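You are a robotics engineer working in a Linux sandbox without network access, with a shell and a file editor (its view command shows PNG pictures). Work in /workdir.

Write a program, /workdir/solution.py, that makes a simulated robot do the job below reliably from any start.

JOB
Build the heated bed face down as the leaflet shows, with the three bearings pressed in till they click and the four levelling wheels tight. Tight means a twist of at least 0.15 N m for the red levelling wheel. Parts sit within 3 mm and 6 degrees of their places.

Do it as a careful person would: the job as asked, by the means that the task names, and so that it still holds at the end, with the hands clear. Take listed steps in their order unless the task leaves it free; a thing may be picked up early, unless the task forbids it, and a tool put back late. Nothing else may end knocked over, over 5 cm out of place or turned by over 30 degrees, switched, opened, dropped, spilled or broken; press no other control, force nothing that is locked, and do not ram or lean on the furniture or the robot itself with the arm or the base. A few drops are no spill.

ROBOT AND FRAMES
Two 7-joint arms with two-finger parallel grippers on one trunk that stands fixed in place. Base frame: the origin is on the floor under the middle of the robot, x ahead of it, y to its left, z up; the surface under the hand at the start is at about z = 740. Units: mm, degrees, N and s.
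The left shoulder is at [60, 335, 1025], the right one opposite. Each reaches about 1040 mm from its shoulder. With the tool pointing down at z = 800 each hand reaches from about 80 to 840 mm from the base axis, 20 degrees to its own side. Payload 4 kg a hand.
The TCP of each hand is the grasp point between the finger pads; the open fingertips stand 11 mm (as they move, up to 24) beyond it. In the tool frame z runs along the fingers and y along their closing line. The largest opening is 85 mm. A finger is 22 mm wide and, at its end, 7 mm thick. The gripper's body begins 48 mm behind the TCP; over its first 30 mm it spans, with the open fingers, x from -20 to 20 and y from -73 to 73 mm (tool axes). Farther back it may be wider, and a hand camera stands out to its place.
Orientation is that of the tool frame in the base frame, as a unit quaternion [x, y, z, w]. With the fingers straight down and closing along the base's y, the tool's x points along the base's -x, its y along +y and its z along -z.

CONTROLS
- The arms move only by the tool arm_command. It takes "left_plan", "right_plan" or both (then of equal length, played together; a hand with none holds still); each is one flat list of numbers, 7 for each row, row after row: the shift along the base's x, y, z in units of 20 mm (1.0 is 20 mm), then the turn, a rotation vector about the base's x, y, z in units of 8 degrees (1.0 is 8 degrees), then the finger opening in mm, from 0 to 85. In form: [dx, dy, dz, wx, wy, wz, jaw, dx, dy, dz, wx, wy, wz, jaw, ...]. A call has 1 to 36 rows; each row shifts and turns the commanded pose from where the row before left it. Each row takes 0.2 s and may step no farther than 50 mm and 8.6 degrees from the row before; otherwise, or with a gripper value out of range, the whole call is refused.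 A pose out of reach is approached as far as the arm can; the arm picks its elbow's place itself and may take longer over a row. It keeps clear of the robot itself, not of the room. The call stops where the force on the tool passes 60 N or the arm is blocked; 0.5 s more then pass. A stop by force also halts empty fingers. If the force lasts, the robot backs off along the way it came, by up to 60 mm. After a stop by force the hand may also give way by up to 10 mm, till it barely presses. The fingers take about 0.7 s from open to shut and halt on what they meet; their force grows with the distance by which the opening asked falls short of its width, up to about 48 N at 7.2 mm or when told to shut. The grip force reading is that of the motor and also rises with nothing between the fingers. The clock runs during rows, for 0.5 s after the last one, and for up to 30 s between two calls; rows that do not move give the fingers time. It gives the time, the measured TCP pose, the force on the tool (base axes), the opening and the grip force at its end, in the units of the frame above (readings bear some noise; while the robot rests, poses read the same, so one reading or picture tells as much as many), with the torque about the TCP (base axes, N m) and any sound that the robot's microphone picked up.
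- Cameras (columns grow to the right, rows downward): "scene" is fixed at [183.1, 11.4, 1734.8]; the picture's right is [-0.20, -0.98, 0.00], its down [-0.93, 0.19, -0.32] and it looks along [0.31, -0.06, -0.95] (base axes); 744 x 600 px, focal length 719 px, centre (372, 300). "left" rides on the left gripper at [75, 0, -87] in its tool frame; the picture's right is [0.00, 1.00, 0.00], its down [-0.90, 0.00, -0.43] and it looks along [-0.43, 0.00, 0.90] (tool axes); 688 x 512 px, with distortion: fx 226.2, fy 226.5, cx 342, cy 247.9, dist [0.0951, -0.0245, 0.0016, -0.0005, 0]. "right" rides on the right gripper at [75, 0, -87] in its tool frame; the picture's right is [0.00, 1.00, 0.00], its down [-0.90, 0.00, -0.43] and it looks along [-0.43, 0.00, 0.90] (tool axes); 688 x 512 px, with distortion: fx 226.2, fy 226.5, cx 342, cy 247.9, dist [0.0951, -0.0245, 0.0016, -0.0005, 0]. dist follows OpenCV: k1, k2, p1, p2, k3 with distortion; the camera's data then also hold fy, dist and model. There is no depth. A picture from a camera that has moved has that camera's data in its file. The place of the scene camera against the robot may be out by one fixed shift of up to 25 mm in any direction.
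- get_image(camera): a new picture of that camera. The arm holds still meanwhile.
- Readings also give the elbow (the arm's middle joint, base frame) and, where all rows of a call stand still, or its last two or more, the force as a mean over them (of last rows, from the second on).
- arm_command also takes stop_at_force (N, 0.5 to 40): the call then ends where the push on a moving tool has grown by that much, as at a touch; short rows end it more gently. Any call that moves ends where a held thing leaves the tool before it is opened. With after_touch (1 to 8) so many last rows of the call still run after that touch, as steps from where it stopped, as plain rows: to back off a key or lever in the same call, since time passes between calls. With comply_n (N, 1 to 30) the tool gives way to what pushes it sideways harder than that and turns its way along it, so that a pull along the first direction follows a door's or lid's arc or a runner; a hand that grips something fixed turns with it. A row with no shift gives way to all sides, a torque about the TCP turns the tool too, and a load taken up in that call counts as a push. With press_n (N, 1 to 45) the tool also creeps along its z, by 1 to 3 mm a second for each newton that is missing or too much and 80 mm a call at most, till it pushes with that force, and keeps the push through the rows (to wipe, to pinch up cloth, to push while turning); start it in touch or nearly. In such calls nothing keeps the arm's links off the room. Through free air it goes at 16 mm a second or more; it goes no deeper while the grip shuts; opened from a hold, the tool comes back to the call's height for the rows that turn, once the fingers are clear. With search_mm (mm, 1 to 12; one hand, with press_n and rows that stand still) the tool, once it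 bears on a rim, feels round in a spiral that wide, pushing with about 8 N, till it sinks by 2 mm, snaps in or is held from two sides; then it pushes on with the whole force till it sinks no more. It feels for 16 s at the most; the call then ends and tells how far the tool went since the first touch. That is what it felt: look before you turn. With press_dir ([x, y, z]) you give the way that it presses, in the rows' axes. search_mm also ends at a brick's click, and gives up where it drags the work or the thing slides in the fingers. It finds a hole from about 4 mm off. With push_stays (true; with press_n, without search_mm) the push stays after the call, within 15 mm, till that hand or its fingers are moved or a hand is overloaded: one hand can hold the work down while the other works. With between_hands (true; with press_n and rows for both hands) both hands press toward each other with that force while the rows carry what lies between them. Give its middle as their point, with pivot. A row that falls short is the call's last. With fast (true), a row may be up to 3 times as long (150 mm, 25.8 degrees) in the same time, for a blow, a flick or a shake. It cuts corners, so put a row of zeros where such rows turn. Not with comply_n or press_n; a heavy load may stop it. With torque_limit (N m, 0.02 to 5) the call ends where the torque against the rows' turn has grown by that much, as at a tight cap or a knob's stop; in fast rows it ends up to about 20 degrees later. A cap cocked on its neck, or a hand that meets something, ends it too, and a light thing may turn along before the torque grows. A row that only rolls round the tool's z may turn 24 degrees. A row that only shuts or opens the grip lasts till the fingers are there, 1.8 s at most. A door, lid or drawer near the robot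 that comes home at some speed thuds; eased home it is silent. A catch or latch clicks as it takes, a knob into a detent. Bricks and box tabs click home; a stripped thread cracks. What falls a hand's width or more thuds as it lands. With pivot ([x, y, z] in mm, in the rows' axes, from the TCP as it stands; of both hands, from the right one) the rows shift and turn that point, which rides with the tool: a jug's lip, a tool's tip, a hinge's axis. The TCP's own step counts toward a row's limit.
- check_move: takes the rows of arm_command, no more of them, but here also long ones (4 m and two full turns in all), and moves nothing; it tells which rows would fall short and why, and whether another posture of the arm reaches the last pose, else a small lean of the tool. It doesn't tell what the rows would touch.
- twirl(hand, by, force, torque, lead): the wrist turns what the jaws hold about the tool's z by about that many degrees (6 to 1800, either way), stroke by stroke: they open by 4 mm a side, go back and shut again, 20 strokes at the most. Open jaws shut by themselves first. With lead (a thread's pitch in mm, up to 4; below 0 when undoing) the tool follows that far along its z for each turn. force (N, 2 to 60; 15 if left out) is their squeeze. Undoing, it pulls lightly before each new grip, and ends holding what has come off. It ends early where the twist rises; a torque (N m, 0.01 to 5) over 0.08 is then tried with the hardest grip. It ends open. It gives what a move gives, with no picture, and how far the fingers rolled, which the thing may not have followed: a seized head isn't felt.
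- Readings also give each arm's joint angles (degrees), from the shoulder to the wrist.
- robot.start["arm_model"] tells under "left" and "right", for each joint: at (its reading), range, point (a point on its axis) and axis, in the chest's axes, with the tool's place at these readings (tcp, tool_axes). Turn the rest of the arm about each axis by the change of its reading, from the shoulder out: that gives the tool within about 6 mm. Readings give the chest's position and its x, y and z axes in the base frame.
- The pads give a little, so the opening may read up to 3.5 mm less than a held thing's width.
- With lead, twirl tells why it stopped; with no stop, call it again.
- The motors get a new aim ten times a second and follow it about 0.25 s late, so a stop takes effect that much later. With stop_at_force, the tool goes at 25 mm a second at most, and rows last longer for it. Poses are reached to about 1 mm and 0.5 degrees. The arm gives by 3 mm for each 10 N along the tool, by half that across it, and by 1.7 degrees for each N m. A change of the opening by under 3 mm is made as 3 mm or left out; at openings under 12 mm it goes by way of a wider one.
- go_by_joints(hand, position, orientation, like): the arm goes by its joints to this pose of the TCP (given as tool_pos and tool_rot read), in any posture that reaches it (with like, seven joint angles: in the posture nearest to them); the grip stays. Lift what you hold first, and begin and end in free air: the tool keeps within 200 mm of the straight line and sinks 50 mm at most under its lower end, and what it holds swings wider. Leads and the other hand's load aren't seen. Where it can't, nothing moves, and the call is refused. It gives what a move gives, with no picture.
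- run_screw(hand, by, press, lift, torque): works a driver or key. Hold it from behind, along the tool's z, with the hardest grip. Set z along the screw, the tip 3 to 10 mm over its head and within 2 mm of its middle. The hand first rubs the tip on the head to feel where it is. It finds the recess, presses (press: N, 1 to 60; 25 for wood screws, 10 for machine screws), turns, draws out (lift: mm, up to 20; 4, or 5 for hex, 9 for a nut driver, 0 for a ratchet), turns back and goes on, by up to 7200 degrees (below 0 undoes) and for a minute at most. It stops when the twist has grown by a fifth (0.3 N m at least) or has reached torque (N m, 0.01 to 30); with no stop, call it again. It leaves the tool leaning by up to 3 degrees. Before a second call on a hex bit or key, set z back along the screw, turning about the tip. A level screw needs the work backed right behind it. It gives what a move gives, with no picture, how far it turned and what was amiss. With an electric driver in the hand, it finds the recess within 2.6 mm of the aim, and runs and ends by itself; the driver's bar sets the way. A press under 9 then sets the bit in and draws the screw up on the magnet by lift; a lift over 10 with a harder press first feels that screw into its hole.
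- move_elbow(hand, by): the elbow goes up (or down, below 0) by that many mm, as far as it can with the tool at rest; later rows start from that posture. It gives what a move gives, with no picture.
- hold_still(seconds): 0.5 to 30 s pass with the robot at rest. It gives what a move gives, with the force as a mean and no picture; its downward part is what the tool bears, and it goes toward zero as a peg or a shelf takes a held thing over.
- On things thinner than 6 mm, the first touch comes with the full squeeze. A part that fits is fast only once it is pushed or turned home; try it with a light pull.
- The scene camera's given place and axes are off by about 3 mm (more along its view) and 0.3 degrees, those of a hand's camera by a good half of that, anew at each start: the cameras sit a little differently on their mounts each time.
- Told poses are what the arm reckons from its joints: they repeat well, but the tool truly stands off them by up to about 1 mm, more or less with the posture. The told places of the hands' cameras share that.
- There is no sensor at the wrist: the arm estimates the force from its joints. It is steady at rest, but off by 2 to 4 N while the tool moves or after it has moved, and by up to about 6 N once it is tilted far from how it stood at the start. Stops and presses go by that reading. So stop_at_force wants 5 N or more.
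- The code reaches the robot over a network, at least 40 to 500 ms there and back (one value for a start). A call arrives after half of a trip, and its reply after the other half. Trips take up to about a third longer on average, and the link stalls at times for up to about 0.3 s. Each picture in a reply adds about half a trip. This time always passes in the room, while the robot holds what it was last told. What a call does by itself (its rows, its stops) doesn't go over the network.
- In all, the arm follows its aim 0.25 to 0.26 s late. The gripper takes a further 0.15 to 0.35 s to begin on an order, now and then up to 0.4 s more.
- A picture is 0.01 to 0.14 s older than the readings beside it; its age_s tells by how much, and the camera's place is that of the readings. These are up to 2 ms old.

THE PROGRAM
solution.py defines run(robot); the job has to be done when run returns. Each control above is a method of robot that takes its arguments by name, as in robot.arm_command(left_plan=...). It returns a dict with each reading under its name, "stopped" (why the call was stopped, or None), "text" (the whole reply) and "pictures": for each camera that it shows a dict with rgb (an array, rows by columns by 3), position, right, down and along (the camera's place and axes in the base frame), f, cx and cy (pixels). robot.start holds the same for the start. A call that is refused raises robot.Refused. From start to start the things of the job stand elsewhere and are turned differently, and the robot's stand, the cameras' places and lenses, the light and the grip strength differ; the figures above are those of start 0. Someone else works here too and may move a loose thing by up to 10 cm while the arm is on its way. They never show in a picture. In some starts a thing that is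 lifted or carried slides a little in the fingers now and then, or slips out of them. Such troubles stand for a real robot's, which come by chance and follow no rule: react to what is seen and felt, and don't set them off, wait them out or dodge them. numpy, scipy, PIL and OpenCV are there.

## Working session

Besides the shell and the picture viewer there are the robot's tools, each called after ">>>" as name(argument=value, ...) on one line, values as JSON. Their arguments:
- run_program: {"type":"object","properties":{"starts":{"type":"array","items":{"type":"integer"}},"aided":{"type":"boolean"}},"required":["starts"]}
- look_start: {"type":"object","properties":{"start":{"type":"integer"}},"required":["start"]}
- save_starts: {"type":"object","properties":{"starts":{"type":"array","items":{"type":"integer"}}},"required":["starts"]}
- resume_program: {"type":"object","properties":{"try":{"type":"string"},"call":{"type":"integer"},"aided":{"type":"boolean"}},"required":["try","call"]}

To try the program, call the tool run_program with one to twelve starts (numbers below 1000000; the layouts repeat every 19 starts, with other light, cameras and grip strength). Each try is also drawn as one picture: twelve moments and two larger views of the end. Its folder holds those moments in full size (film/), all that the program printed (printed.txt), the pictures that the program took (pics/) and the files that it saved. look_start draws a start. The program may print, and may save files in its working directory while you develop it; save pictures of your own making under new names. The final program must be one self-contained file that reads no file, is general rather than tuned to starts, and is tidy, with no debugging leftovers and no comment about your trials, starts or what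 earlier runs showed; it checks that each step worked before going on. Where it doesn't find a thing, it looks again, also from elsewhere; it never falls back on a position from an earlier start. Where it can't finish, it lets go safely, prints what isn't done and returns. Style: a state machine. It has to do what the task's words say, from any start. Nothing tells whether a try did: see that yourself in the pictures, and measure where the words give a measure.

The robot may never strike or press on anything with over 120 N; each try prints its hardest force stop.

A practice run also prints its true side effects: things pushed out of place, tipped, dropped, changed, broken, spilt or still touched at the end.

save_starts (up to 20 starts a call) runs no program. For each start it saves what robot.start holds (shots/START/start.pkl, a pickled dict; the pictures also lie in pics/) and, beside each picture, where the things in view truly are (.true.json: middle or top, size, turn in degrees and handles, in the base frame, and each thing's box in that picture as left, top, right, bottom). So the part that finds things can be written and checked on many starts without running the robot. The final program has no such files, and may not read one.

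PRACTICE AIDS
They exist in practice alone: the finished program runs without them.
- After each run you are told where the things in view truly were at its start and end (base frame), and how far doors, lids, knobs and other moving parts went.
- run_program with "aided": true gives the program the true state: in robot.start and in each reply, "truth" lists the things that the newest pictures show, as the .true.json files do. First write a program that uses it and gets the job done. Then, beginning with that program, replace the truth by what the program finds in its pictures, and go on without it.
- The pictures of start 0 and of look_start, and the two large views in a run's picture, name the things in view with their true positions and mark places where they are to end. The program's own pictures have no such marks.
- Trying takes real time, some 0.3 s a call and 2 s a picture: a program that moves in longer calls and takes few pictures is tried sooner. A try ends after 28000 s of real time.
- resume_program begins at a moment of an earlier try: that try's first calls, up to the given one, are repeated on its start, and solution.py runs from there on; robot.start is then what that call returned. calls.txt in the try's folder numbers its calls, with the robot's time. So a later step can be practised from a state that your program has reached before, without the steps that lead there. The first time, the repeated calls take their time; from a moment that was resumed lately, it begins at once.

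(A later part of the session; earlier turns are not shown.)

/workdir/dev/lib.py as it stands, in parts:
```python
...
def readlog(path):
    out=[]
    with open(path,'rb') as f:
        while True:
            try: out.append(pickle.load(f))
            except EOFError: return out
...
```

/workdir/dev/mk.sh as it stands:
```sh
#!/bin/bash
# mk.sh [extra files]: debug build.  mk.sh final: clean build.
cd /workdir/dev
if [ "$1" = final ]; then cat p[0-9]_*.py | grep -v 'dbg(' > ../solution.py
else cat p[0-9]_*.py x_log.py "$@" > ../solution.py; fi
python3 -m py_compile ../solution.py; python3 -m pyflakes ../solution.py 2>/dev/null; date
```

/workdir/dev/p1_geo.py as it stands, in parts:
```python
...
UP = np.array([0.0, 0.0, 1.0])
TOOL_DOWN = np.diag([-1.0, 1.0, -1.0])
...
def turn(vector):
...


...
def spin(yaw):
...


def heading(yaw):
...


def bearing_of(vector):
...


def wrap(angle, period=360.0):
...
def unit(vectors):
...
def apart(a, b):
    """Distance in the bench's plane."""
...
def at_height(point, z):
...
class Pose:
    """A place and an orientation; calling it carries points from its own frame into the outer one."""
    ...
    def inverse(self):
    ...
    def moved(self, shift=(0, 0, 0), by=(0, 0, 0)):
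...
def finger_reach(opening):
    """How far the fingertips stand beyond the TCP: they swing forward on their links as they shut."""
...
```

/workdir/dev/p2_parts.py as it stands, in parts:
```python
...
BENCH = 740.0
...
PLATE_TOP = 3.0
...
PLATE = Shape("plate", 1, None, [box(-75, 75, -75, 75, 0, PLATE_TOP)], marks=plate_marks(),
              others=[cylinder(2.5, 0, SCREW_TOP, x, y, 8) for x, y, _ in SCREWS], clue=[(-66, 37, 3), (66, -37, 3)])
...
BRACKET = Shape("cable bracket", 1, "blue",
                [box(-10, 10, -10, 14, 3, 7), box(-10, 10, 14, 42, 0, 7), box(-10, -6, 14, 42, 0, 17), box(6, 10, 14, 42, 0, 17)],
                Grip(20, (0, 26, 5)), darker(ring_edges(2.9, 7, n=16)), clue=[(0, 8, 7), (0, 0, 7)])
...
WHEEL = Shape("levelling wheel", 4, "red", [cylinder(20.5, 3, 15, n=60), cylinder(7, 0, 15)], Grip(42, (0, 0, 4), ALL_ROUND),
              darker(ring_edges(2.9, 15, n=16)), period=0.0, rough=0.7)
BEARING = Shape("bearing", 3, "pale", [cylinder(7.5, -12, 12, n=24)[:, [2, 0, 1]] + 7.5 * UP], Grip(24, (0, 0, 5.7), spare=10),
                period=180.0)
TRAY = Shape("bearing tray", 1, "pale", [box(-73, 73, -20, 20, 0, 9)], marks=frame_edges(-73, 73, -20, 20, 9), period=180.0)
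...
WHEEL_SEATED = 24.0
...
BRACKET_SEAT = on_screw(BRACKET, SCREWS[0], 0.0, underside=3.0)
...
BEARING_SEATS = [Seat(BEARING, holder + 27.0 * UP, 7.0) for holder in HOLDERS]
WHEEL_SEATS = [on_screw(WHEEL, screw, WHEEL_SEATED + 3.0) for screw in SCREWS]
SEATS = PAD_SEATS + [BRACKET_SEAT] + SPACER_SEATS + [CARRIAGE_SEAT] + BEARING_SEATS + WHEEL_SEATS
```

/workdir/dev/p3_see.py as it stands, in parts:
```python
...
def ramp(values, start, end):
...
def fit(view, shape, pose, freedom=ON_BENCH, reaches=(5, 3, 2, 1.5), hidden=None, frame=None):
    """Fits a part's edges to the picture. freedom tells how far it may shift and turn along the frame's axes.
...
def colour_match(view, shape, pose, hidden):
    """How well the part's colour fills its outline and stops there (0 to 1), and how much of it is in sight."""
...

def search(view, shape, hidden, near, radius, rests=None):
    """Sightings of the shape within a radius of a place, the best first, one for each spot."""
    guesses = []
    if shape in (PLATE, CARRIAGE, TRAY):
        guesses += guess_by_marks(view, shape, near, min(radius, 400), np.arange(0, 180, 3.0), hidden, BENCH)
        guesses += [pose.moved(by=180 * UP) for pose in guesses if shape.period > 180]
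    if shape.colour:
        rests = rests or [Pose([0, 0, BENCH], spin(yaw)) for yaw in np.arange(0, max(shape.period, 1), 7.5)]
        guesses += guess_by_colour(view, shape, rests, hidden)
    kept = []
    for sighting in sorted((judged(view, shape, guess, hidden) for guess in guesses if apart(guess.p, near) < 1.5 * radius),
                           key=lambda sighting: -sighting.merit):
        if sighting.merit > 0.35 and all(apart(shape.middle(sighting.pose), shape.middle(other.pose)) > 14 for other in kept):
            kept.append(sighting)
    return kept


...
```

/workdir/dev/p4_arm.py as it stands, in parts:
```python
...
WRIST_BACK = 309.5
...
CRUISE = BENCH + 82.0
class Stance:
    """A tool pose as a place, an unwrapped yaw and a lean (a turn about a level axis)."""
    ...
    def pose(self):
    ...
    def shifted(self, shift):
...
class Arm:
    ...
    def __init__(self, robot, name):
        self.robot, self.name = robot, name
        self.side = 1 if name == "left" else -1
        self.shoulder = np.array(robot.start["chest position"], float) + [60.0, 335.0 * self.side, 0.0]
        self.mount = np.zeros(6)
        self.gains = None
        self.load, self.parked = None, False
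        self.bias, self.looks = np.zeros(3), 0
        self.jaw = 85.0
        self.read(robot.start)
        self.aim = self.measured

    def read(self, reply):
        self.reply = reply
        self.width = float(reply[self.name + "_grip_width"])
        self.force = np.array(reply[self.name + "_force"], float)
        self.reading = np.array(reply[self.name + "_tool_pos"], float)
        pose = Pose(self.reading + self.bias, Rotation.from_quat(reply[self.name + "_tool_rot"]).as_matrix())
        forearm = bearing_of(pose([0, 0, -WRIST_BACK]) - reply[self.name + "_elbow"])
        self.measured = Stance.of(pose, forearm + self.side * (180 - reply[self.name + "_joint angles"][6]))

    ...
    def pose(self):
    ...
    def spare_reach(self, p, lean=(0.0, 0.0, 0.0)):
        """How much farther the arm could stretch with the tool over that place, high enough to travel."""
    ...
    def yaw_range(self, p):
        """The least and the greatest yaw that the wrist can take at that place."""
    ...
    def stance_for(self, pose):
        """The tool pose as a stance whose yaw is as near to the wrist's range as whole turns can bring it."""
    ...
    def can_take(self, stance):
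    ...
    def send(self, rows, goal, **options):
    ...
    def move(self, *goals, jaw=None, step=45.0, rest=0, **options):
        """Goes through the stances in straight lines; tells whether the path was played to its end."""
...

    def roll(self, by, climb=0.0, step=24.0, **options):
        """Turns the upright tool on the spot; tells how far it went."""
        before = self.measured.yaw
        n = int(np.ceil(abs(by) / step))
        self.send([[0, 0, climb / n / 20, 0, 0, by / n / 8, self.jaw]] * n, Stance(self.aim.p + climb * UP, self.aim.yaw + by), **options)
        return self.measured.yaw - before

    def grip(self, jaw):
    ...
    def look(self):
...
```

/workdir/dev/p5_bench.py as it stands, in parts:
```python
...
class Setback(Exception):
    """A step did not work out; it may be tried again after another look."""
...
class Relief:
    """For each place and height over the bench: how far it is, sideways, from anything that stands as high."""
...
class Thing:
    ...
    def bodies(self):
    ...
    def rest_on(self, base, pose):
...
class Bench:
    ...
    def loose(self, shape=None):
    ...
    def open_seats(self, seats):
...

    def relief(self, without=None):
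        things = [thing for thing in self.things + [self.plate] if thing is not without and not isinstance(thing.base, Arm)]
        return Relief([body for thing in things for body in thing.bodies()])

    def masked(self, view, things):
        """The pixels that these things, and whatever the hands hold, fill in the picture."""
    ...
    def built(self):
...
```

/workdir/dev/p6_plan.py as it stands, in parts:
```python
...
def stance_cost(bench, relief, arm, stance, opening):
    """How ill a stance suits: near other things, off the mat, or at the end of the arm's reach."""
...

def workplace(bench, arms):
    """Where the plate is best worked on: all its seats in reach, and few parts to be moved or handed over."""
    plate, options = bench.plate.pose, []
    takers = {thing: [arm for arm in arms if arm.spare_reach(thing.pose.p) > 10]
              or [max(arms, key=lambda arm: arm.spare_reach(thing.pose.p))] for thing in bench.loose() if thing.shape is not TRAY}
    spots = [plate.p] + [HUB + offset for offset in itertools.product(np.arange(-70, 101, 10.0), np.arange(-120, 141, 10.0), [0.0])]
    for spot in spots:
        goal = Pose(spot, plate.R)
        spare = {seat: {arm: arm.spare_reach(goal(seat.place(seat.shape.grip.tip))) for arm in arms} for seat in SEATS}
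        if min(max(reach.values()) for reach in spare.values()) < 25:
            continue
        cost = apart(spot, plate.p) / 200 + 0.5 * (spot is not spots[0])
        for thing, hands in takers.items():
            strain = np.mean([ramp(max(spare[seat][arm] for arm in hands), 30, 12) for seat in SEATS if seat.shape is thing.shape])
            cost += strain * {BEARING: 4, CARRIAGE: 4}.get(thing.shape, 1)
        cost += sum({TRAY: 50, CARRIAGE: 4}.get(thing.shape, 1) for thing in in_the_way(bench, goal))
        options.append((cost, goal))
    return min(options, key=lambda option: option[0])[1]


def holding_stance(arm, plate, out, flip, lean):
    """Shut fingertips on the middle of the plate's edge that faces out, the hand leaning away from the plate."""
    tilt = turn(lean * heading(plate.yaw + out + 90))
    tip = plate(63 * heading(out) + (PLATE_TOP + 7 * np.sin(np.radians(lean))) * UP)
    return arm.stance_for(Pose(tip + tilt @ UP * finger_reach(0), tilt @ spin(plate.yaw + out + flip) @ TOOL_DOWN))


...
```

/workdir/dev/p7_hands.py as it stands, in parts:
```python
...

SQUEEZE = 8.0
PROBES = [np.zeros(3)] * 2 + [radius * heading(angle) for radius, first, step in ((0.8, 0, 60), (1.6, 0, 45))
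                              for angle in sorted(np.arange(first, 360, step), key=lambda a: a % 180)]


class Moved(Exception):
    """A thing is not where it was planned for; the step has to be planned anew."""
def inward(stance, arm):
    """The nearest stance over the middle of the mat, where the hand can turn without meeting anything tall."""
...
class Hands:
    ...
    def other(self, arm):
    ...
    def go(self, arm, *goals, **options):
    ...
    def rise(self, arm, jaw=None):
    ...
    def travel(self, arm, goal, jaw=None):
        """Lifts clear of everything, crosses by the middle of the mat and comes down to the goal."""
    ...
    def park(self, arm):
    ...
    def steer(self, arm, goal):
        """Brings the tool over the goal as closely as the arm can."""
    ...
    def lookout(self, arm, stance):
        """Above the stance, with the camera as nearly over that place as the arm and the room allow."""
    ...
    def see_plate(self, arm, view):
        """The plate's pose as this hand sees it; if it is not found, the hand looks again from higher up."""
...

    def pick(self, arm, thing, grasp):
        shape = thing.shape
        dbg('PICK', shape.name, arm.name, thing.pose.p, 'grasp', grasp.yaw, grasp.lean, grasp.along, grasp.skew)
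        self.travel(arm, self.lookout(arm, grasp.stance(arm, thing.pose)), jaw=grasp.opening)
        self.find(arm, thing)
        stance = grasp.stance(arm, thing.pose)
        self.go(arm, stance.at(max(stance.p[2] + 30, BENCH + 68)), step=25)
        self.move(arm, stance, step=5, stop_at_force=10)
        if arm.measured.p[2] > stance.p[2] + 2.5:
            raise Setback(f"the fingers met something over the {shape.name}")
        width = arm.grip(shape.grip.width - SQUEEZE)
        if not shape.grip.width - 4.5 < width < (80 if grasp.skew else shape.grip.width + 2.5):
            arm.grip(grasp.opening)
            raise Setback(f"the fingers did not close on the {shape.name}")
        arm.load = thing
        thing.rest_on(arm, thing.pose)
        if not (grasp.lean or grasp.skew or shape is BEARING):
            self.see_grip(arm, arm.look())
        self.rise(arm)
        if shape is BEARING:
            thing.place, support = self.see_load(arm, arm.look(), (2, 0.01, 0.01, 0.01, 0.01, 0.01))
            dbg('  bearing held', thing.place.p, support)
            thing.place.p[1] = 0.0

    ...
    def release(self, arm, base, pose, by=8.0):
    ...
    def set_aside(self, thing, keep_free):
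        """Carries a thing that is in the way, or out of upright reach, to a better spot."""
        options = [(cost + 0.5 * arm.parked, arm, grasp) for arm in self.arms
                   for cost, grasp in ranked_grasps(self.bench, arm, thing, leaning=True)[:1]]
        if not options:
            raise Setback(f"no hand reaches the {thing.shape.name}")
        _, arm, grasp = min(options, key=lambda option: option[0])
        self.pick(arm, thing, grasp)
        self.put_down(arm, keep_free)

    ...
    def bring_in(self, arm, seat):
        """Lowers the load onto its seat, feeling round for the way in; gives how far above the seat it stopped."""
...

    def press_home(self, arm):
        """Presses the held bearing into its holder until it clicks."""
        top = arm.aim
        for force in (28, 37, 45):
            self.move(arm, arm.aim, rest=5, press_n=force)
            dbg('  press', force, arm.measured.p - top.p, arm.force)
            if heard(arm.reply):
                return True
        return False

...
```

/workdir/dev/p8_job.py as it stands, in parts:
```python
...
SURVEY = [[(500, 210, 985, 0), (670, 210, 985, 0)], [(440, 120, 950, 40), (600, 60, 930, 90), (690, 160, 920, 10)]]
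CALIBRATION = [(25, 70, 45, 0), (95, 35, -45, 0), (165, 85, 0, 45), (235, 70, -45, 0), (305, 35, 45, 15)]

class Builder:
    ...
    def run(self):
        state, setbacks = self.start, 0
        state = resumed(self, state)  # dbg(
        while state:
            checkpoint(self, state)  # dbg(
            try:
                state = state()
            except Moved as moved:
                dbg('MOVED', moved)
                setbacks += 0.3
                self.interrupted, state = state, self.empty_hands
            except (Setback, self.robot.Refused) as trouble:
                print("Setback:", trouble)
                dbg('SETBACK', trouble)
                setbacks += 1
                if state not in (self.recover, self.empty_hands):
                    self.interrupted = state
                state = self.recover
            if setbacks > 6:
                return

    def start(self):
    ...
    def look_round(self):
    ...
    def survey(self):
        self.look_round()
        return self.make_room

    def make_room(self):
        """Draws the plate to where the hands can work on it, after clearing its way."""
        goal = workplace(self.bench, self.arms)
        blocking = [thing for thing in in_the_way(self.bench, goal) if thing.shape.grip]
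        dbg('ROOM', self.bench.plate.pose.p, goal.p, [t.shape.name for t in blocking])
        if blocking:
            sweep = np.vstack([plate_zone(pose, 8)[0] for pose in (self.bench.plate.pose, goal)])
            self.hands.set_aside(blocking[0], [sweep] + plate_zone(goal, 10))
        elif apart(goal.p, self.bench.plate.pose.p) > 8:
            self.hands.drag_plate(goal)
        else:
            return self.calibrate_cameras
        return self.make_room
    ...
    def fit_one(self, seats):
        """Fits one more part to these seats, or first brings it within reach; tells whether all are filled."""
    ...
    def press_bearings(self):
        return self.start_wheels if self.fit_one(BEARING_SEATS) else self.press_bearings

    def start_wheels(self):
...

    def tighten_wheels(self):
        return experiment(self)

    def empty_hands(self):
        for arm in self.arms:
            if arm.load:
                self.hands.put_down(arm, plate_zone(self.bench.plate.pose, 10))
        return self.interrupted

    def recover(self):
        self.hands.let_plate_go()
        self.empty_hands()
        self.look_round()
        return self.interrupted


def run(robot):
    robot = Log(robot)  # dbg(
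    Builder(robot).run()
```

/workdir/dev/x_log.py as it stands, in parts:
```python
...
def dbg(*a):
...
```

```bash
cd /workdir/dev; cat > t6.py <<'EOF'
from lib import *
L=readlog('/workdir/runs/'+sys.argv[1]+'/log.pkl')
for lo,hi,at,h in eval(sys.argv[2]):
  for i in range(lo,hi):
    n,k,d=L[i]; T=d.get('truth')
    P=[t for t in T if 'plate' in t['name']][0]; W=min([t for t in T if 'wheel' in t['name']],key=lambda t:apart(t['centre'],at))
    if h+'_tool_rot' in d:
        R=Rotation.from_quat(d[h+'_tool_rot']).as_matrix()
        print(i,n[:5],'tool %.0f'%bearing_of((R@TOOL_DOWN)[:,0]),'plate',P['yaw'],'wheel',W['yaw'],W['tilt'],'rel',wrap(W['yaw']-P['yaw']),'Tz',d[h+'_ft_torque'][2],'w',d[h+'_grip_width'],d[h+'_grip_force'])
EOF
python3 t6.py 017_start17 "[(14,57,(617,65),'left'),(80,111,(588,-83),'right')]"
```

```text
14 arm_c tool -59 plate -98.0 wheel -95.0 0 rel 3.0 Tz -0.09 w 50.7 0.0
15 arm_c tool -59 plate -98.0 wheel -95.0 0 rel 3.0 Tz -0.07 w 41.6 30.7
16 arm_c tool -18 plate -98.0 wheel -55.0 0 rel 43.0 Tz -0.04 w 41.6 30.3
17 arm_c tool -18 plate -98.0 wheel -55.0 0 rel 43.0 Tz -0.09 w 50.4 0.2
18 arm_c tool -59 plate -98.0 wheel -55.0 0 rel 43.0 Tz -0.13 w 50.4 0.0
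19 arm_c tool -59 plate -98.0 wheel -55.0 0 rel 43.0 Tz -0.13 w 50.4 0.1
20 arm_c tool -59 plate -98.0 wheel -55.0 0 rel 43.0 Tz -0.18 w 42.0 34.0
21 arm_c tool -18 plate -98.0 wheel -13.0 0 rel 85.0 Tz -0.13 w 41.6 33.2
22 arm_c tool -18 plate -98.0 wheel -14.0 0 rel 84.0 Tz -0.18 w 50.7 0.0
23 arm_c tool -59 plate -98.0 wheel -14.0 0 rel 84.0 Tz -0.15 w 50.7 0.0
24 arm_c tool -59 plate -98.0 wheel -14.0 0 rel 84.0 Tz -0.1 w 50.7 0.1
25 arm_c tool -59 plate -98.0 wheel -14.0 0 rel 84.0 Tz -0.11 w 40.5 23.1
26 arm_c tool -18 plate -98.0 wheel 28.0 0 rel 126.0 Tz -0.05 w 40.5 23.1
27 arm_c tool -18 plate -98.0 wheel 27.0 0 rel 125.0 Tz -0.09 w 50.0 0.1
28 arm_c tool -59 plate -98.0 wheel 27.0 0 rel 125.0 Tz -0.18 w 50.0 0.0
29 arm_c tool -59 plate -98.0 wheel 27.0 0 rel 125.0 Tz -0.16 w 50.0 0.1
30 arm_c tool -59 plate -98.0 wheel 27.0 0 rel 125.0 Tz -0.17 w 42.0 30.8
31 arm_c tool 120 plate -98.0 wheel -158.0 0 rel -60.0 Tz -0.33 w 41.6 29.7
32 hold_ tool 121 plate -98.0 wheel -157.0 0 rel -59.0 Tz -0.31 w 41.6 29.6
33 arm_c tool 121 plate -98.0 wheel -157.0 0 rel -59.0 Tz -0.17 w 50.4 0.1
34 hold_ tool 121 plate -98.0 wheel -157.0 0 rel -59.0 Tz -0.16 w 50.4 0.1
35 arm_c tool -58 plate -98.0 wheel -157.0 0 rel -59.0 Tz -0.15 w 50.4 0.0
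36 arm_c tool -59 plate -98.0 wheel -157.0 0 rel -59.0 Tz -0.15 w 50.4 0.1
37 hold_ tool -59 plate -98.0 wheel -157.0 0 rel -59.0 Tz -0.16 w 50.4 0.0
38 arm_c tool -59 plate -98.0 wheel -157.0 0 rel -59.0 Tz -0.19 w 41.6 39.3
39 hold_ tool -59 plate -98.0 wheel -157.0 0 rel -59.0 Tz -0.19 w 41.6 39.5
40 arm_c tool -70 plate -98.0 wheel -169.0 0 rel -71.0 Tz 0.26 w 41.6 39.2
41 arm_c tool -81 plate -98.0 wheel 180.0 0 rel -82.0 Tz 0.38 w 41.6 39.2
42 arm_c tool -93 plate -98.0 wheel 169.0 0 rel -93.0 Tz 0.42 w 41.6 39.3
43 arm_c tool -106 plate -98.0 wheel 168.0 0 rel -94.0 Tz 0.07 w 41.6 39.2
44 arm_c tool -118 plate -98.0 wheel 168.0 0 rel -94.0 Tz 0.41 w 40.9 37.2
45 arm_c tool -129 plate -99.0 wheel 160.0 0 rel -101.0 Tz 0.65 w 41.2 38.5
46 arm_c tool -142 plate -99.0 wheel 159.0 0 rel -102.0 Tz 0.23 w 42.0 39.8
47 arm_c tool -155 plate -99.0 wheel 159.0 0 rel -102.0 Tz -0.07 w 40.9 37.5
48 arm_c tool -165 plate -99.0 wheel 157.0 0 rel -104.0 Tz 0.64 w 41.6 39.6
49 arm_c tool -178 plate -99.0 wheel 157.0 0 rel -104.0 Tz 0.22 w 41.6 40.1
50 arm_c tool 170 plate -99.0 wheel 156.0 0 rel -105.0 Tz 0.07 w 40.9 37.4
51 arm_c tool 158 plate -101.0 wheel 154.0 0 rel -105.0 Tz 0.52 w 41.6 39.4
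52 arm_c tool 146 plate -101.0 wheel 154.0 0 rel -105.0 Tz 0.15 w 41.6 40.2
53 arm_c tool 134 plate -102.0 wheel 153.0 0 rel -105.0 Tz 0.64 w 40.9 37.9
54 arm_c tool 121 plate -103.0 wheel 151.0 0 rel -106.0 Tz 0.01 w 41.6 38.7
55 arm_c tool 110 plate -103.0 wheel 150.0 0 rel -107.0 Tz 0.24 w 40.1 34.1
56 arm_c tool 97 plate -107.0 wheel 147.0 0 rel -106.0 Tz -0.16 w 0.0 31.3
80 arm_c tool 18 plate -116.0 wheel -127.0 0 rel -11.0 Tz 0.31 w 50.0 0.0
81 arm_c tool 18 plate -116.0 wheel -127.0 0 rel -11.0 Tz 0.27 w 41.6 31.0
82 arm_c tool 58 plate -116.0 wheel -86.0 0 rel 30.0 Tz 0.18 w 41.6 30.8
83 arm_c tool 58 plate -116.0 wheel -86.0 0 rel 30.0 Tz 0.17 w 50.7 0.1
84 arm_c tool 18 plate -116.0 wheel -86.0 0 rel 30.0 Tz 0.25 w 50.7 0.2
85 arm_c tool 17 plate -116.0 wheel -86.0 0 rel 30.0 Tz 0.28 w 50.7 0.2
86 arm_c tool 17 plate -116.0 wheel -86.0 0 rel 30.0 Tz 0.29 w 40.9 23.3
87 arm_c tool 58 plate -116.0 wheel -45.0 0 rel 71.0 Tz 0.18 w 40.9 23.4
88 arm_c tool 59 plate -116.0 wheel -45.0 0 rel 71.0 Tz 0.18 w 50.0 0.0
89 arm_c tool 17 plate -116.0 wheel -45.0 0 rel 71.0 Tz 0.37 w 50.0 0.1
90 arm_c tool 17 plate -116.0 wheel -45.0 0 rel 71.0 Tz 0.37 w 50.0 0.1
91 arm_c tool 17 plate -116.0 wheel -45.0 0 rel 71.0 Tz 0.3 w 42.0 31.1
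92 arm_c tool 58 plate -116.0 wheel -5.0 0 rel 111.0 Tz 0.04 w 42.0 30.6
93 arm_c tool 58 plate -116.0 wheel -5.0 0 rel 111.0 Tz -0.01 w 50.7 0.1
94 arm_c tool 18 plate -116.0 wheel -5.0 0 rel 111.0 Tz 0.35 w 50.7 0.2
95 arm_c tool 18 plate -116.0 wheel -5.0 0 rel 111.0 Tz 0.3 w 50.7 0.0
96 arm_c tool 18 plate -116.0 wheel -4.0 0 rel 112.0 Tz 0.37 w 41.6 30.5
97 arm_c tool -148 plate -117.0 wheel -163.0 0 rel -46.0 Tz 0.09 w 40.5 22.7
98 hold_ tool -148 plate -117.0 wheel -163.0 0 rel -46.0 Tz 0.22 w 40.5 22.5
99 arm_c tool -148 plate -117.0 wheel -163.0 0 rel -46.0 Tz 0.19 w 50.0 0.0
100 hold_ tool -148 plate -117.0 wheel -163.0 0 rel -46.0 Tz 0.19 w 50.0 0.1
101 arm_c tool 17 plate -117.0 wheel -163.0 0 rel -46.0 Tz 0.27 w 50.0 0.0
102 arm_c tool 17 plate -117.0 wheel -163.0 0 rel -46.0 Tz 0.27 w 50.0 0.0
103 hold_ tool 17 plate -117.0 wheel -163.0 0 rel -46.0 Tz 0.22 w 50.0 0.0
104 arm_c tool 17 plate -117.0 wheel -163.0 0 rel -46.0 Tz 0.32 w 42.0 39.2
105 hold_ tool 17 plate -117.0 wheel -163.0 0 rel -46.0 Tz 0.21 w 42.0 39.6
106 arm_c tool 17 plate -117.0 wheel -163.0 0 rel -46.0 Tz 0.25 w 50.7 0.1
107 twirl tool 8 plate -117.0 wheel -158.0 0 rel -41.0 Tz 0.22 w 61.6 0.1
108 twirl tool 5 plate -117.0 wheel -161.0 0 rel -44.0 Tz 0.17 w 60.8 0.1
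109 twirl tool -8 plate -118.0 wheel -173.0 0 rel -55.0 Tz 0.25 w 60.8 0.0
110 arm_c tool -8 plate -118.0 wheel -173.0 0 rel -55.0 Tz 0.24 w 49.6 0.0
```

```bash
cd /workdir/runs; cat > ../dev/slides.py <<'EOF'
import sys,re,glob
for f in sorted(glob.glob('/workdir/runs/'+sys.argv[1]+'*/dbg.txt')):
    name=''
    for l in open(f):
        if l.startswith('FIT'): name=l.strip()
        if 'load xy' in l:
            v=[float(x) for x in re.findall(r'-?\d+\.\d*(?:e-?\d+)?',l)]
            if abs(v[0])>0.45 or abs(v[1])>0.5 or v[6]<0.5 or abs(v[5])>1: print(f.split('/')[-2],name,v)
EOF
python3 ../dev/slides.py 016; grep -h -E 'FIT|check' 016_*/dbg.txt | paste - - | grep -v bearing | sed 's/  */ /g' | cut -c1-140 | sort | awk 'NR%2==0' | head -30
```

```text
 check [ 0.07 -0.23 -0. ] yaw -0.0 sup 0.66 merit 0.40 (0.5026143789291382, 1.0)	FIT carriage [ 0. 0. 21.] left
 check [ 0.25 -0.01 0. ] yaw -0.0 sup 0.77 merit 0.44 (0.4856730103492737, 1.0)	FIT carriage [ 0. 0. 21.] left
 check [ 0.27 -0.46 0. ] yaw -0.0 sup 0.68 merit 0.68 (0.7538416981697083, 1.0)	FIT long spacer [ 62. -62. 3.] left
 check [ 0.31 -0.62 -0. ] yaw 0.0 sup 0.76 merit 0.76 (0.9855474233627319, 1.0)	FIT cork pad [30. 0. 3.] right
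 check [ 0.5 0.25 -0. ] yaw -0.0 sup 0.87 merit 0.87 (0.9378235936164856, 1.0)	FIT levelling wheel [-62. -62. 27.] right
 check [-0.18 0.25 -0. ] yaw 0.0 sup 0.99 merit 0.99 (0.9761309623718262, 1.0)	FIT levelling wheel [62. 62. 27.] right
 check [-0.22 0.34 -0. ] yaw 0.0 sup 0.71 merit 0.71 (0.76116943359375, 1.0)	FIT long spacer [62. 62. 3.] right
 check [-0.26 -0.07 -0. ] yaw 0.0 sup 0.94 merit 0.94 (0.9759950637817383, 1.0)	FIT levelling wheel [ 62. -62. 27.] right
 check [-0.32 -0.32 0. ] yaw 0.0 sup 0.57 merit 0.57 (0.7464098930358887, 1.0)	FIT long spacer [62. 62. 3.] left
 check [-0.77 -0.04 0. ] yaw 0.0 sup 0.69 merit 0.69 (0.7374817132949829, 1.0)	FIT long spacer [ 62. -62. 3.] left
 check [0.4 0.14 0. ] yaw -0.0 sup 1.00 merit 1.00 (0.9685251116752625, 1.0)	FIT levelling wheel [-62. 62. 27.] right
FIT cable bracket [-62. 62. 0.] right	 check [-0.38 -0.27 -0. ] yaw -0.3 sup 0.88 merit 0.00 (0.9511886835098267, 1.0)
FIT carriage [ 0. 0. 21.] left	 check [-0.56 -0.17 0. ] yaw -0.0 sup 0.67 merit 0.67 (0.8312451839447021, 1.0)
FIT cork pad [-30. 0. 3.] right	 check [ 0.35 0.43 -0. ] yaw 0.1 sup 0.84 merit 0.84 (0.9882937073707581, 1.0)
FIT cork pad [30. 0. 3.] right	 check [-0.05 -0.83 -0. ] yaw 0.2 sup 0.58 merit 0.58 (0.9891672730445862, 1.0)
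FIT levelling wheel [ 62. -62. 27.] right	 check [-0.12 0.27 -0. ] yaw -0.0 sup 0.97 merit 0.97 (0.9717980027198792, 1.0)
FIT levelling wheel [-62. -62. 27.] right	 check [0.22 0.07 0. ] yaw -0.0 sup 1.00 merit 1.00 (0.9606795310974121, 1.0)
FIT levelling wheel [-62. 62. 27.] right	 check [-0.35 0.21 -0. ] yaw 0.0 sup 0.90 merit 0.90 (0.9381723403930664, 1.0)
FIT levelling wheel [62. 62. 27.] right	 check [-0.29 -0.07 -0. ] yaw 0.0 sup 0.97 merit 0.97 (0.9773308634757996, 1.0)
FIT long spacer [ 62. -62. 3.] right	 check [-0.04 -0.01 0. ] yaw 0.0 sup 0.70 merit 0.70 (0.7670636773109436, 1.0)
FIT long spacer [-62. -62. 3.] right	 check [-0.58 -0.13 0. ] yaw 0.0 sup 0.73 merit 0.73 (0.7786341309547424, 1.0)
FIT long spacer [62. 62. 3.] right	 check [ 0.21 -0.31 0. ] yaw 0.0 sup 0.70 merit 0.70 (0.7571846842765808, 1.0)
FIT short spacer [-62. 62. 7.] right	 check [-0.24 0.29 0. ] yaw -0.0 sup 0.79 merit 0.49 (0.509730339050293, 1.0)
```

```bash
cd /workdir/dev; python3 - <<'EOF'
s=open('p6_plan.py').read()
a=s.index('def workplace(')
s=s[:a]+'''def holding_stance(arm, plate, out, swing, flip, lean):
    """Shut fingertips on the middle of the plate's edge that faces out, the hand leaning away from the plate."""
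    away = plate.yaw + out + swing
    tilt = turn(lean * heading(away + 90))
    tip = plate(63 * heading(out) + (PLATE_TOP + 7 * np.sin(np.radians(lean))) * UP)
    return arm.stance_for(Pose(tip + tilt @ UP * finger_reach(0), tilt @ spin(away + flip) @ TOOL_DOWN))


def best_holding(bench, relief, arms, plate, seat, current=None):
    """The cost and the way (hand and stance) of holding the plate while the other hand turns this seat's wheel."""
    wheel, options = plate(seat.place.p), []
    for (holder, worker), *way in itertools.product((arms, arms[::-1]), (0, 90, 180, 270), (0, 25, -25), (90, -90), (30, 22)):
        out, swing, _, lean = way
        if worker.spare_reach(wheel) > 5 and heading(out) @ seat.place.p < 0:
            stance = holding_stance(holder, plate, *way)
            one = np.linspace(stance.pose([0, 0, -WRIST_BACK]), holder.shoulder, 30)[:, :2]
            gap = np.linalg.norm(one[:, None] - np.linspace(wheel, worker.shoulder, 30)[:, :2], axis=2).min()
            cost = (stance_cost(bench, relief, holder, stance, 0) + 8 * ramp(gap, 260, 120) + ramp(worker.spare_reach(wheel), 25, 5)
                    + 0.3 * (lean < 30) + abs(swing) / 60)
            options.append((cost - ((holder, *way) == current), (holder, *way)))
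    return min(options, key=lambda option: option[0], default=(np.inf, None))


'''+s[a:s.index('\n\ndef holding_stance')]
s=s.replace('''        options.append((cost, goal))
    return min(options, key=lambda option: option[0])[1]
''','''        options.append((cost, goal))
    relief, least, best = Relief([body for tray in bench.loose(TRAY) for body in tray.bodies()]), np.inf, plate
    for cost, goal in sorted(options, key=lambda option: option[0])[:60]:
        if cost < least:
            cost += max(best_holding(bench, relief, arms, goal, seat)[0] for seat in WHEEL_SEATS)
            least, best = (cost, goal) if cost < least else (least, best)
    return best
''')
open('p6_plan.py','w').write(s)

s=open('p4_arm.py').read()
s=s.replace('''        self.force = np.array(reply[self.name + "_force"], float)
''','''        self.force = np.array(reply[self.name + "_force"], float)
        self.twist = float(reply[self.name + "_ft_torque"][2])
        self.clicks += any("heard" in line and ("snap" in line or "click" in line) for line in reply["text"].splitlines())
''').replace("        self.jaw = 85.0\n        self.read","        self.jaw, self.clicks = 85.0, 0\n        self.read")
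s=s.replace('''    def roll(self, by, climb=0.0, step=24.0, **options):
        """Turns the upright tool on the spot; tells how far it went."""
        before = self.measured.yaw
        n = int(np.ceil(abs(by) / step))
        self.send([[0, 0, climb / n / 20, 0, 0, by / n / 8, self.jaw]] * n, Stance(self.aim.p + climb * UP, self.aim.yaw + by), **options)
        return self.measured.yaw - before
''','''    def roll(self, by, **options):
        """Turns the upright tool on the spot; tells whether it went all the way."""
        n = int(abs(by) // 23.5) + 1
        return not self.send([[0, 0, 0, 0, 0, by / n / 8, self.jaw]] * n, Stance(self.aim.p, self.aim.yaw + by), **options)["stopped"]
''')
open('p4_arm.py','w').write(s)

s=open('p7_hands.py').read()
s=s.replace("def pick(self, arm, thing, grasp):","def pick(self, arm, thing, grasp, exactly=True):")
s=s.replace("        if not (grasp.lean or grasp.skew or shape is BEARING):","        if exactly and shape is not BEARING:")
s=s.replace("        self.pick(arm, thing, grasp)\n        self.put_down","        self.pick(arm, thing, grasp, exactly=False)\n        self.put_down")
a=s.index('    def press_home(')
s=s[:a]+'''    def press(self, arm, forces):
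        """Pushes down harder and harder until something clicks. The arm yields outward, so the push leans inward."""
        top, clicks = arm.aim, arm.clicks
        way = unit(0.13 * unit(at_height(arm.shoulder - top.p, 0)) - UP)
        for force in forces:
            if arm.clicks == clicks:
                self.move(arm, arm.aim, rest=5, press_n=force, press_dir=way.tolist())
                dbg('  press', force, arm.measured.p - top.p, arm.force)

    def ease_off(self, arm):
        """After a push the arm's aim lies deep under the tool; one long lift takes that back."""
        arm.move(arm.aim.shifted(44 * UP))
        arm.aim = arm.measured

    def press_with_fingertips(self, arm, seat):
        """Presses a bearing that lies in its holder; tells whether it clicked."""
        clicks, over = arm.clicks, self.bench.plate.pose * seat.place
        stances = [arm.stance_for(Pose(over.p + (BEARING.height + finger_reach(0)) * UP, spin(over.yaw + yaw) @ TOOL_DOWN))
                   for yaw in BEARING.grip.turns]
        stance = min(stances, key=lambda stance: abs(stance.yaw - arm.aim.yaw))
        self.travel(arm, stance.shifted(8 * UP), jaw=0)
        self.move(arm, stance.shifted(-2 * UP), step=2, stop_at_force=6)
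        dbg('  tips touch', arm.measured.p - stance.p)
        self.press(arm, (36, 45))
        if arm.clicks == clicks:
            arm.move(arm.aim.shifted(-3 * UP), step=1, rest=3)
        self.ease_off(arm)
        self.rise(arm, jaw=40)
        return arm.clicks > clicks

    def inspect(self, arm):
        """A picture from over where the hand is, and the plate's pose in it."""
        self.rise(arm)
        self.go(arm, self.lookout(arm, arm.aim))
        view = arm.look()
        return view, self.see_plate(arm, view)

    def fit_part(self, arm, seat):
        """Puts the load on its seat, lets go and checks that it sits there."""
        dbg('FIT', seat.shape.name, seat.place.p, arm.name)
        clicks = arm.clicks
        self.bring_in(arm, seat)
        if seat.shape is BEARING and arm.clicks == clicks:
            self.press(arm, (28,))
        self.bench.fitted[seat] = self.release(arm, self.bench.plate, self.bench.plate.pose * seat.place)
        if seat.shape is BEARING:
            self.ease_off(arm)
        view, plate = self.inspect(arm)
        if seat.shape is BEARING:
            done = arm.clicks > clicks or self.press_with_fingertips(arm, seat)
            dbg('  clicked', done)
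        else:
            done = sits(view, seat.shape, plate * seat.place)
        if not done:
            self.bench.unfit(seat)
            raise Setback(f"the {seat.shape.name} does not sit in its place")

    def bracket_skew(self, arm):
        """How far the bracket is turned about its screw, as seen from over it."""
        plate = self.bench.plate
        middle = (plate.pose * BRACKET_SEAT.place)(BRACKET_TAIL)
        stances = [arm.stance_for(Pose(at_height(middle, CRUISE), spin(plate.pose.yaw + yaw) @ TOOL_DOWN)) for yaw in (-90, -45, -135, 0, 180)]
        stance = next((stance for stance in stances if arm.can_take(stance)), None)
        if stance is None:
            raise Setback("no hand gets over the cable bracket")
        self.travel(arm, self.lookout(arm, stance), jaw=60)
        view = arm.look()
        seat = self.see_plate(arm, view) * BRACKET_SEAT.place
        bracket = self.bench.fitted[BRACKET_SEAT]
        hidden = self.bench.masked(view, [thing for thing in self.bench.fitted.values() if thing is not bracket])
        skews = sorted(range(-180, 180, 3), key=lambda yaw: -colour_match(view, BRACKET, seat.moved(by=yaw * UP), hidden)[0])
        sighting = fit(view, BRACKET, seat.moved(by=skews[0] * UP), (0.3, 0.3, 0.01, 0.01, 0.01, 5), hidden=hidden)
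        dbg('  bracket', skews[:3], wrap(sighting.pose.yaw - seat.yaw), sighting.support, sighting.count, sighting.spread[5])
        if sighting.support < 0.4:
            raise Setback("the cable bracket is not to be seen")
        bracket.place = BRACKET_SEAT.place.moved(by=wrap(sighting.pose.yaw - seat.yaw) * UP)
        return bracket.place.yaw

    def swing_bracket(self, arm):
        """Pinches the bracket's tail and swings it about its screw until it is square to the plate."""
        now, square = self.bench.fitted[BRACKET_SEAT].pose, self.bench.plate.pose * BRACKET_SEAT.place
        grips = [Pose(BRACKET_TAIL + finger_reach(20) * UP, spin(yaw) @ TOOL_DOWN) for yaw in BRACKET.grip.turns]
        paths = [[arm.stance_for(square.moved(by=skew * UP) * grip) for skew in np.linspace(wrap(now.yaw - square.yaw), 0, 6)] for grip in grips]
        paths = [path for path in paths if all(map(arm.can_take, path)) and abs(path[0].yaw - path[-1].yaw) < 180]
        if not paths:
            raise Setback("no hand reaches the cable bracket")
        path = min(paths, key=lambda path: abs(path[0].yaw - arm.aim.yaw))
        self.travel(arm, path[0].shifted(36 * UP), jaw=32)
        self.go(arm, path[0], step=4, stop_at_force=8)
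        arm.grip(15)
        self.move(arm, *path[1:], step=3, stop_at_force=10)
        arm.grip(30)
        self.rise(arm)

    # ---- tightening

    def hold_plate(self, arm, *way):
        """Pins the plate to the mat, so that it does not spin with a wheel."""
        self.let_plate_go()
        plate = self.bench.plate
        yaw = holding_stance(arm, plate.pose, *way).yaw
        self.travel(arm, self.lookout(arm, Stance(plate.pose.p, np.clip(yaw, *arm.yaw_range(plate.pose.p)))), jaw=60)
        self.see_plate(arm, arm.look())
        stance = holding_stance(arm, plate.pose, *way)
        if not arm.can_take(stance):
            raise Moved(PLATE.name)
        dbg('HOLD', arm.name, way, stance.p, stance.yaw)
        self.travel(arm, stance.shifted(12 * UP), jaw=0)
        self.move(arm, stance.shifted(-6 * UP), step=1.5, stop_at_force=6)
        dbg('  touch', arm.measured.p - stance.p)
        if abs(arm.measured.p[2] - stance.p[2]) > 4.5:
            raise Setback("the holding hand did not find the plate")
        self.holder, self.holding = arm, (arm, *way)
        self.move(arm, arm.aim, rest=4, press_n=14, press_dir=[0, 0, -1], push_stays=True)

    def let_plate_go(self):
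        if self.holder:
            arm = self.holder
            self.park(self.other(arm))
            self.holder = self.holding = None
            self.ease_off(arm)

    def grip_wheel(self, arm, jaw):
        if arm.grip(jaw) < WHEEL.grip.width - 3.5:
            arm.grip(WHEEL_OPENING)
            raise Setback("the fingers did not close on the wheel")

    def pull_tight(self, arm):
        """Turns the wheel on in small steps; gives the twist that falls away when the fingers let it go."""
        arm.roll(-8)
        idle = arm.twist
        self.grip_wheel(arm, WHEEL.grip.width - SQUEEZE)
        for _ in range(8):
            arm.roll(-5)
            dbg('    twist', round(arm.twist - idle, 2))
            if arm.twist - idle > WHEEL_TWIST:
                break
        loaded = arm.twist
        arm.grip(WHEEL_OPENING)
        dbg('  pulled', round(loaded - idle, 2), round(loaded - arm.twist, 2))
        return min(loaded - idle, loaded - arm.twist)

    def turn_wheel(self, arm, seat):
        """Runs a wheel down its screw in long strokes of the wrist and pulls it tight."""
        centre = self.bench.plate.pose(seat.place.p)
        low, high = arm.yaw_range(centre)
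        dbg('TURN', seat.place.p, arm.name)
        self.travel(arm, Stance(at_height(centre, CRUISE), high - 8), jaw=WHEEL_OPENING)
        seen = self.see_plate(arm, arm.look())(seat.place.p)
        if apart(seen, centre) > 8:
            raise Moved(PLATE.name)
        top = Stance(at_height(seen, BENCH + 33 + finger_reach(WHEEL.grip.width)), high - 8)
        self.steer(arm, top.shifted(14 * UP))
        self.go(arm, top, step=3, stop_at_force=8)
        for _ in range(9):
            self.grip_wheel(arm, WHEEL.grip.width - 5)
            free = arm.roll(low + 8 - arm.aim.yaw, torque_limit=0.3)
            dbg('  stroke', round(top.yaw - arm.measured.yaw), arm.twist)
            arm.grip(WHEEL_OPENING)
            arm.roll(top.yaw - arm.aim.yaw)
            self.go(arm, top)
            if not free and self.pull_tight(arm) > 0.75 * WHEEL_TWIST:
                return
        raise Setback("the wheel does not come tight")
'''
s=s.replace("SQUEEZE = 8.0\n","SQUEEZE = 8.0\nWHEEL_OPENING = 50.0\nWHEEL_TWIST = 0.34\nBRACKET_TAIL = np.array([0.0, 37.0, 9.0])\n")
open('p7_hands.py','w').write(s)

s=open('p3_see.py').read()
s=s.replace('''def search(view,''','''def sits(view, shape, pose, hidden=None):
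    """Whether the picture shows the part at that pose."""
    hidden = view.hidden if hidden is None else hidden
    sighting = fit(view, shape, pose, (3, 3, 0.01, 0.01, 0.01, 5), (6, 4, 2.5, 1.5), hidden)
    skew = abs(wrap(sighting.pose.yaw - pose.yaw)) if shape.period else 0.0
    match, _ = colour_match(view, shape, sighting.pose, hidden)
    dbg('  check', (pose.inverse() * sighting.pose).p, 'skew %.1f sup %.2f match %.2f' % (skew, sighting.support, match))
    return apart(sighting.pose.p, pose.p) < 2.2 and (skew < 4 or shape is BRACKET) and sighting.support > 0.35 and match > 0.2


def search(view,''')
open('p3_see.py','w').write(s)

s=open('p5_bench.py').read()
s=s.replace('''    def relief(self''','''    def unfit(self, seat):
        thing = self.fitted.pop(seat)
        thing.rest_on(None, Pose(at_height(thing.pose.p, BENCH), spin(thing.pose.yaw)))

    def relief(self''')
open('p5_bench.py','w').write(s)

s=open('p8_job.py').read()
s=s.replace('''            if setbacks > 6:
                return
''','''            if setbacks > MOST_SETBACKS:
                break
        self.withdraw()
''')
s=s.replace("CALIBRATION =","MOST_SETBACKS = 8\nCALIBRATION =")
s=s.replace('''        return self.start_wheels if self.fit_one(BEARING_SEATS) else self.press_bearings
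''','''        return self.square_bracket if self.fit_one(BEARING_SEATS) else self.press_bearings

    def square_bracket(self):
        """The bracket swings freely until its wheel is tight, so it is looked at once more."""
        tail = self.bench.fitted[BRACKET_SEAT].pose(BRACKET_TAIL)
        arm = max(self.arms, key=lambda arm: min(arm.spare_reach(tail), 30) - 10 * arm.parked)
        for _ in range(3):
            if abs(self.hands.bracket_skew(arm)) < 3:
                return self.start_wheels
            self.hands.swing_bracket(arm)
        raise Setback("the cable bracket stays askew")
''')
a=s.index('    def tighten_wheels'); b=s.index('    def empty_hands')
s=s[:a]+'''    def tighten_wheels(self):
        """The bracket's wheel comes first; after it, those that the holding hand need not move for."""
        seats = [seat for seat in WHEEL_SEATS if seat not in self.tight]
        if not seats:
            self.hands.let_plate_go()
            return None
        relief = Relief([body for thing in self.bench.loose() for body in thing.bodies()])
        options = [(*best_holding(self.bench, relief, self.arms, self.bench.plate.pose, seat, self.hands.holding), seat)
                   for seat in (seats if self.tight else seats[:1])]
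        cost, way, seat = min(options, key=lambda option: option[0])
        dbg('  holding cost', cost)
        if cost == np.inf:
            raise Setback("the hands cannot both reach the plate")
        if way != self.hands.holding:
            self.hands.hold_plate(*way)
        arm = self.hands.other(self.hands.holder)
        self.hands.turn_wheel(arm, seat)
        view, plate = self.hands.inspect(arm)
        height = fit(view, WHEEL, plate * Pose(at_height(seat.place.p, WHEEL_SEATED)), (0.3, 0.3, 3, 0.01, 0.01, 0.01)).pose.p[2] - BENCH
        dbg('  wheel height', height)
        if height > WHEEL_SEATED + 2:
            raise Setback("the wheel is not down on the carriage")
        self.bench.fitted[seat].place = Pose(at_height(seat.place.p, WHEEL_SEATED))
        self.tight.add(seat)
        return self.tighten_wheels

'''+s[b:]
s=s.replace('''        self.look_round()
        return self.interrupted
''','''        self.look_round()
        return self.interrupted

    def withdraw(self):
        """Lets go of everything, takes the hands away and says what is not done."""
        steps = [self.hands.let_plate_go, self.empty_hands] + [functools.partial(self.hands.park, arm) for arm in self.arms]
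        for step in steps:
            try:
                step()
            except (Moved, Setback, self.robot.Refused) as trouble:
                print("While withdrawing:", trouble)
        undone = [f"a {seat.shape.name} is not fitted" for seat in self.bench.open_seats(SEATS)]
        undone += ["a wheel is not tight" for seat in WHEEL_SEATS if seat not in self.tight]
        print("Not done: " + "; ".join(undone) if undone else "The heated bed is built.")
''')
open('p8_job.py','w').write(s)
EOF
sed -n 1,200p t4.py | head -50; bash mk.sh
```

```text
from t2 import *
def dbg(*a): pass
import lib; lib.dbg=dbg
class Fake:
    def __init__(s,start): s.start=start
def px(p,s=0.6): p=np.atleast_2d(p); return np.round(np.c_[(550-p[:,1])*s,(920-p[:,0])*s]).astype(np.int32)
ims=[]
for p in RUNS:
    r=Run(p); V=[r.view(i) for i in r.pics]; t0=time.time()
    arms=[Arm(Fake(r.L[0][2]),h) for h in ('left','right')]
    b=Bench(); miss=b.take_stock(V); t1=time.time(); g=workplace(b,arms); t2=time.time(); w=in_the_way(b,g)
    far=[]
    for t in b.loose():
        if t.shape.grip and (t in w or max(a.spare_reach(t.pose.p) for a in arms)<8):
            R=sorted([e for a in arms for e in ranked_grasps(b,a,t,True)],key=lambda e:e[0]); c,G=R[0]
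            far.append('%s%s c%.1f l%d a%d s%d'%(t.shape.name.split()[-1],'*' if t in w else '',c,G.lean,G.along,G.skew))
    print(p[-2:],miss,b.plate.pose.p[:2].round(),'->',g.p[:2],far,'%.0f %.0f %.0f'%(t1-t0,t2-t1,time.time()-t2),flush=True)
    im=np.full((372,660,3),245,np.uint8)
    Y,X=np.mgrid[:372,:660]; P=np.stack([920-Y/.6,550-X/.6],-1); im[b.mat[cell_index(P)]]=(200,235,210); im[b.off_mat[cell_index(P)]==0]=(170,220,190)
    for t in b.things+[b.plate]:
        for q in t.bodies(): cv2.fillConvexPoly(im,cv2.convexHull(px(q)),(220,0,0) if t in w else (90,90,90))
    for z in plate_zone(g,0): cv2.polylines(im,[cv2.convexHull(px(z))],True,(0,0,255),2)
    for sy in (335,-335): cv2.circle(im,tuple(px([60,sy])[0].tolist()),int(705*.6),(180,180,255),1)
    cv2.putText(im,p[-2:],(5,25),0,0.9,(0,0,0),2); ims.append(im[:,60:600])
save('/workdir/tmp/a.png',tile(ims,4))
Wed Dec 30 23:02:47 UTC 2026
```

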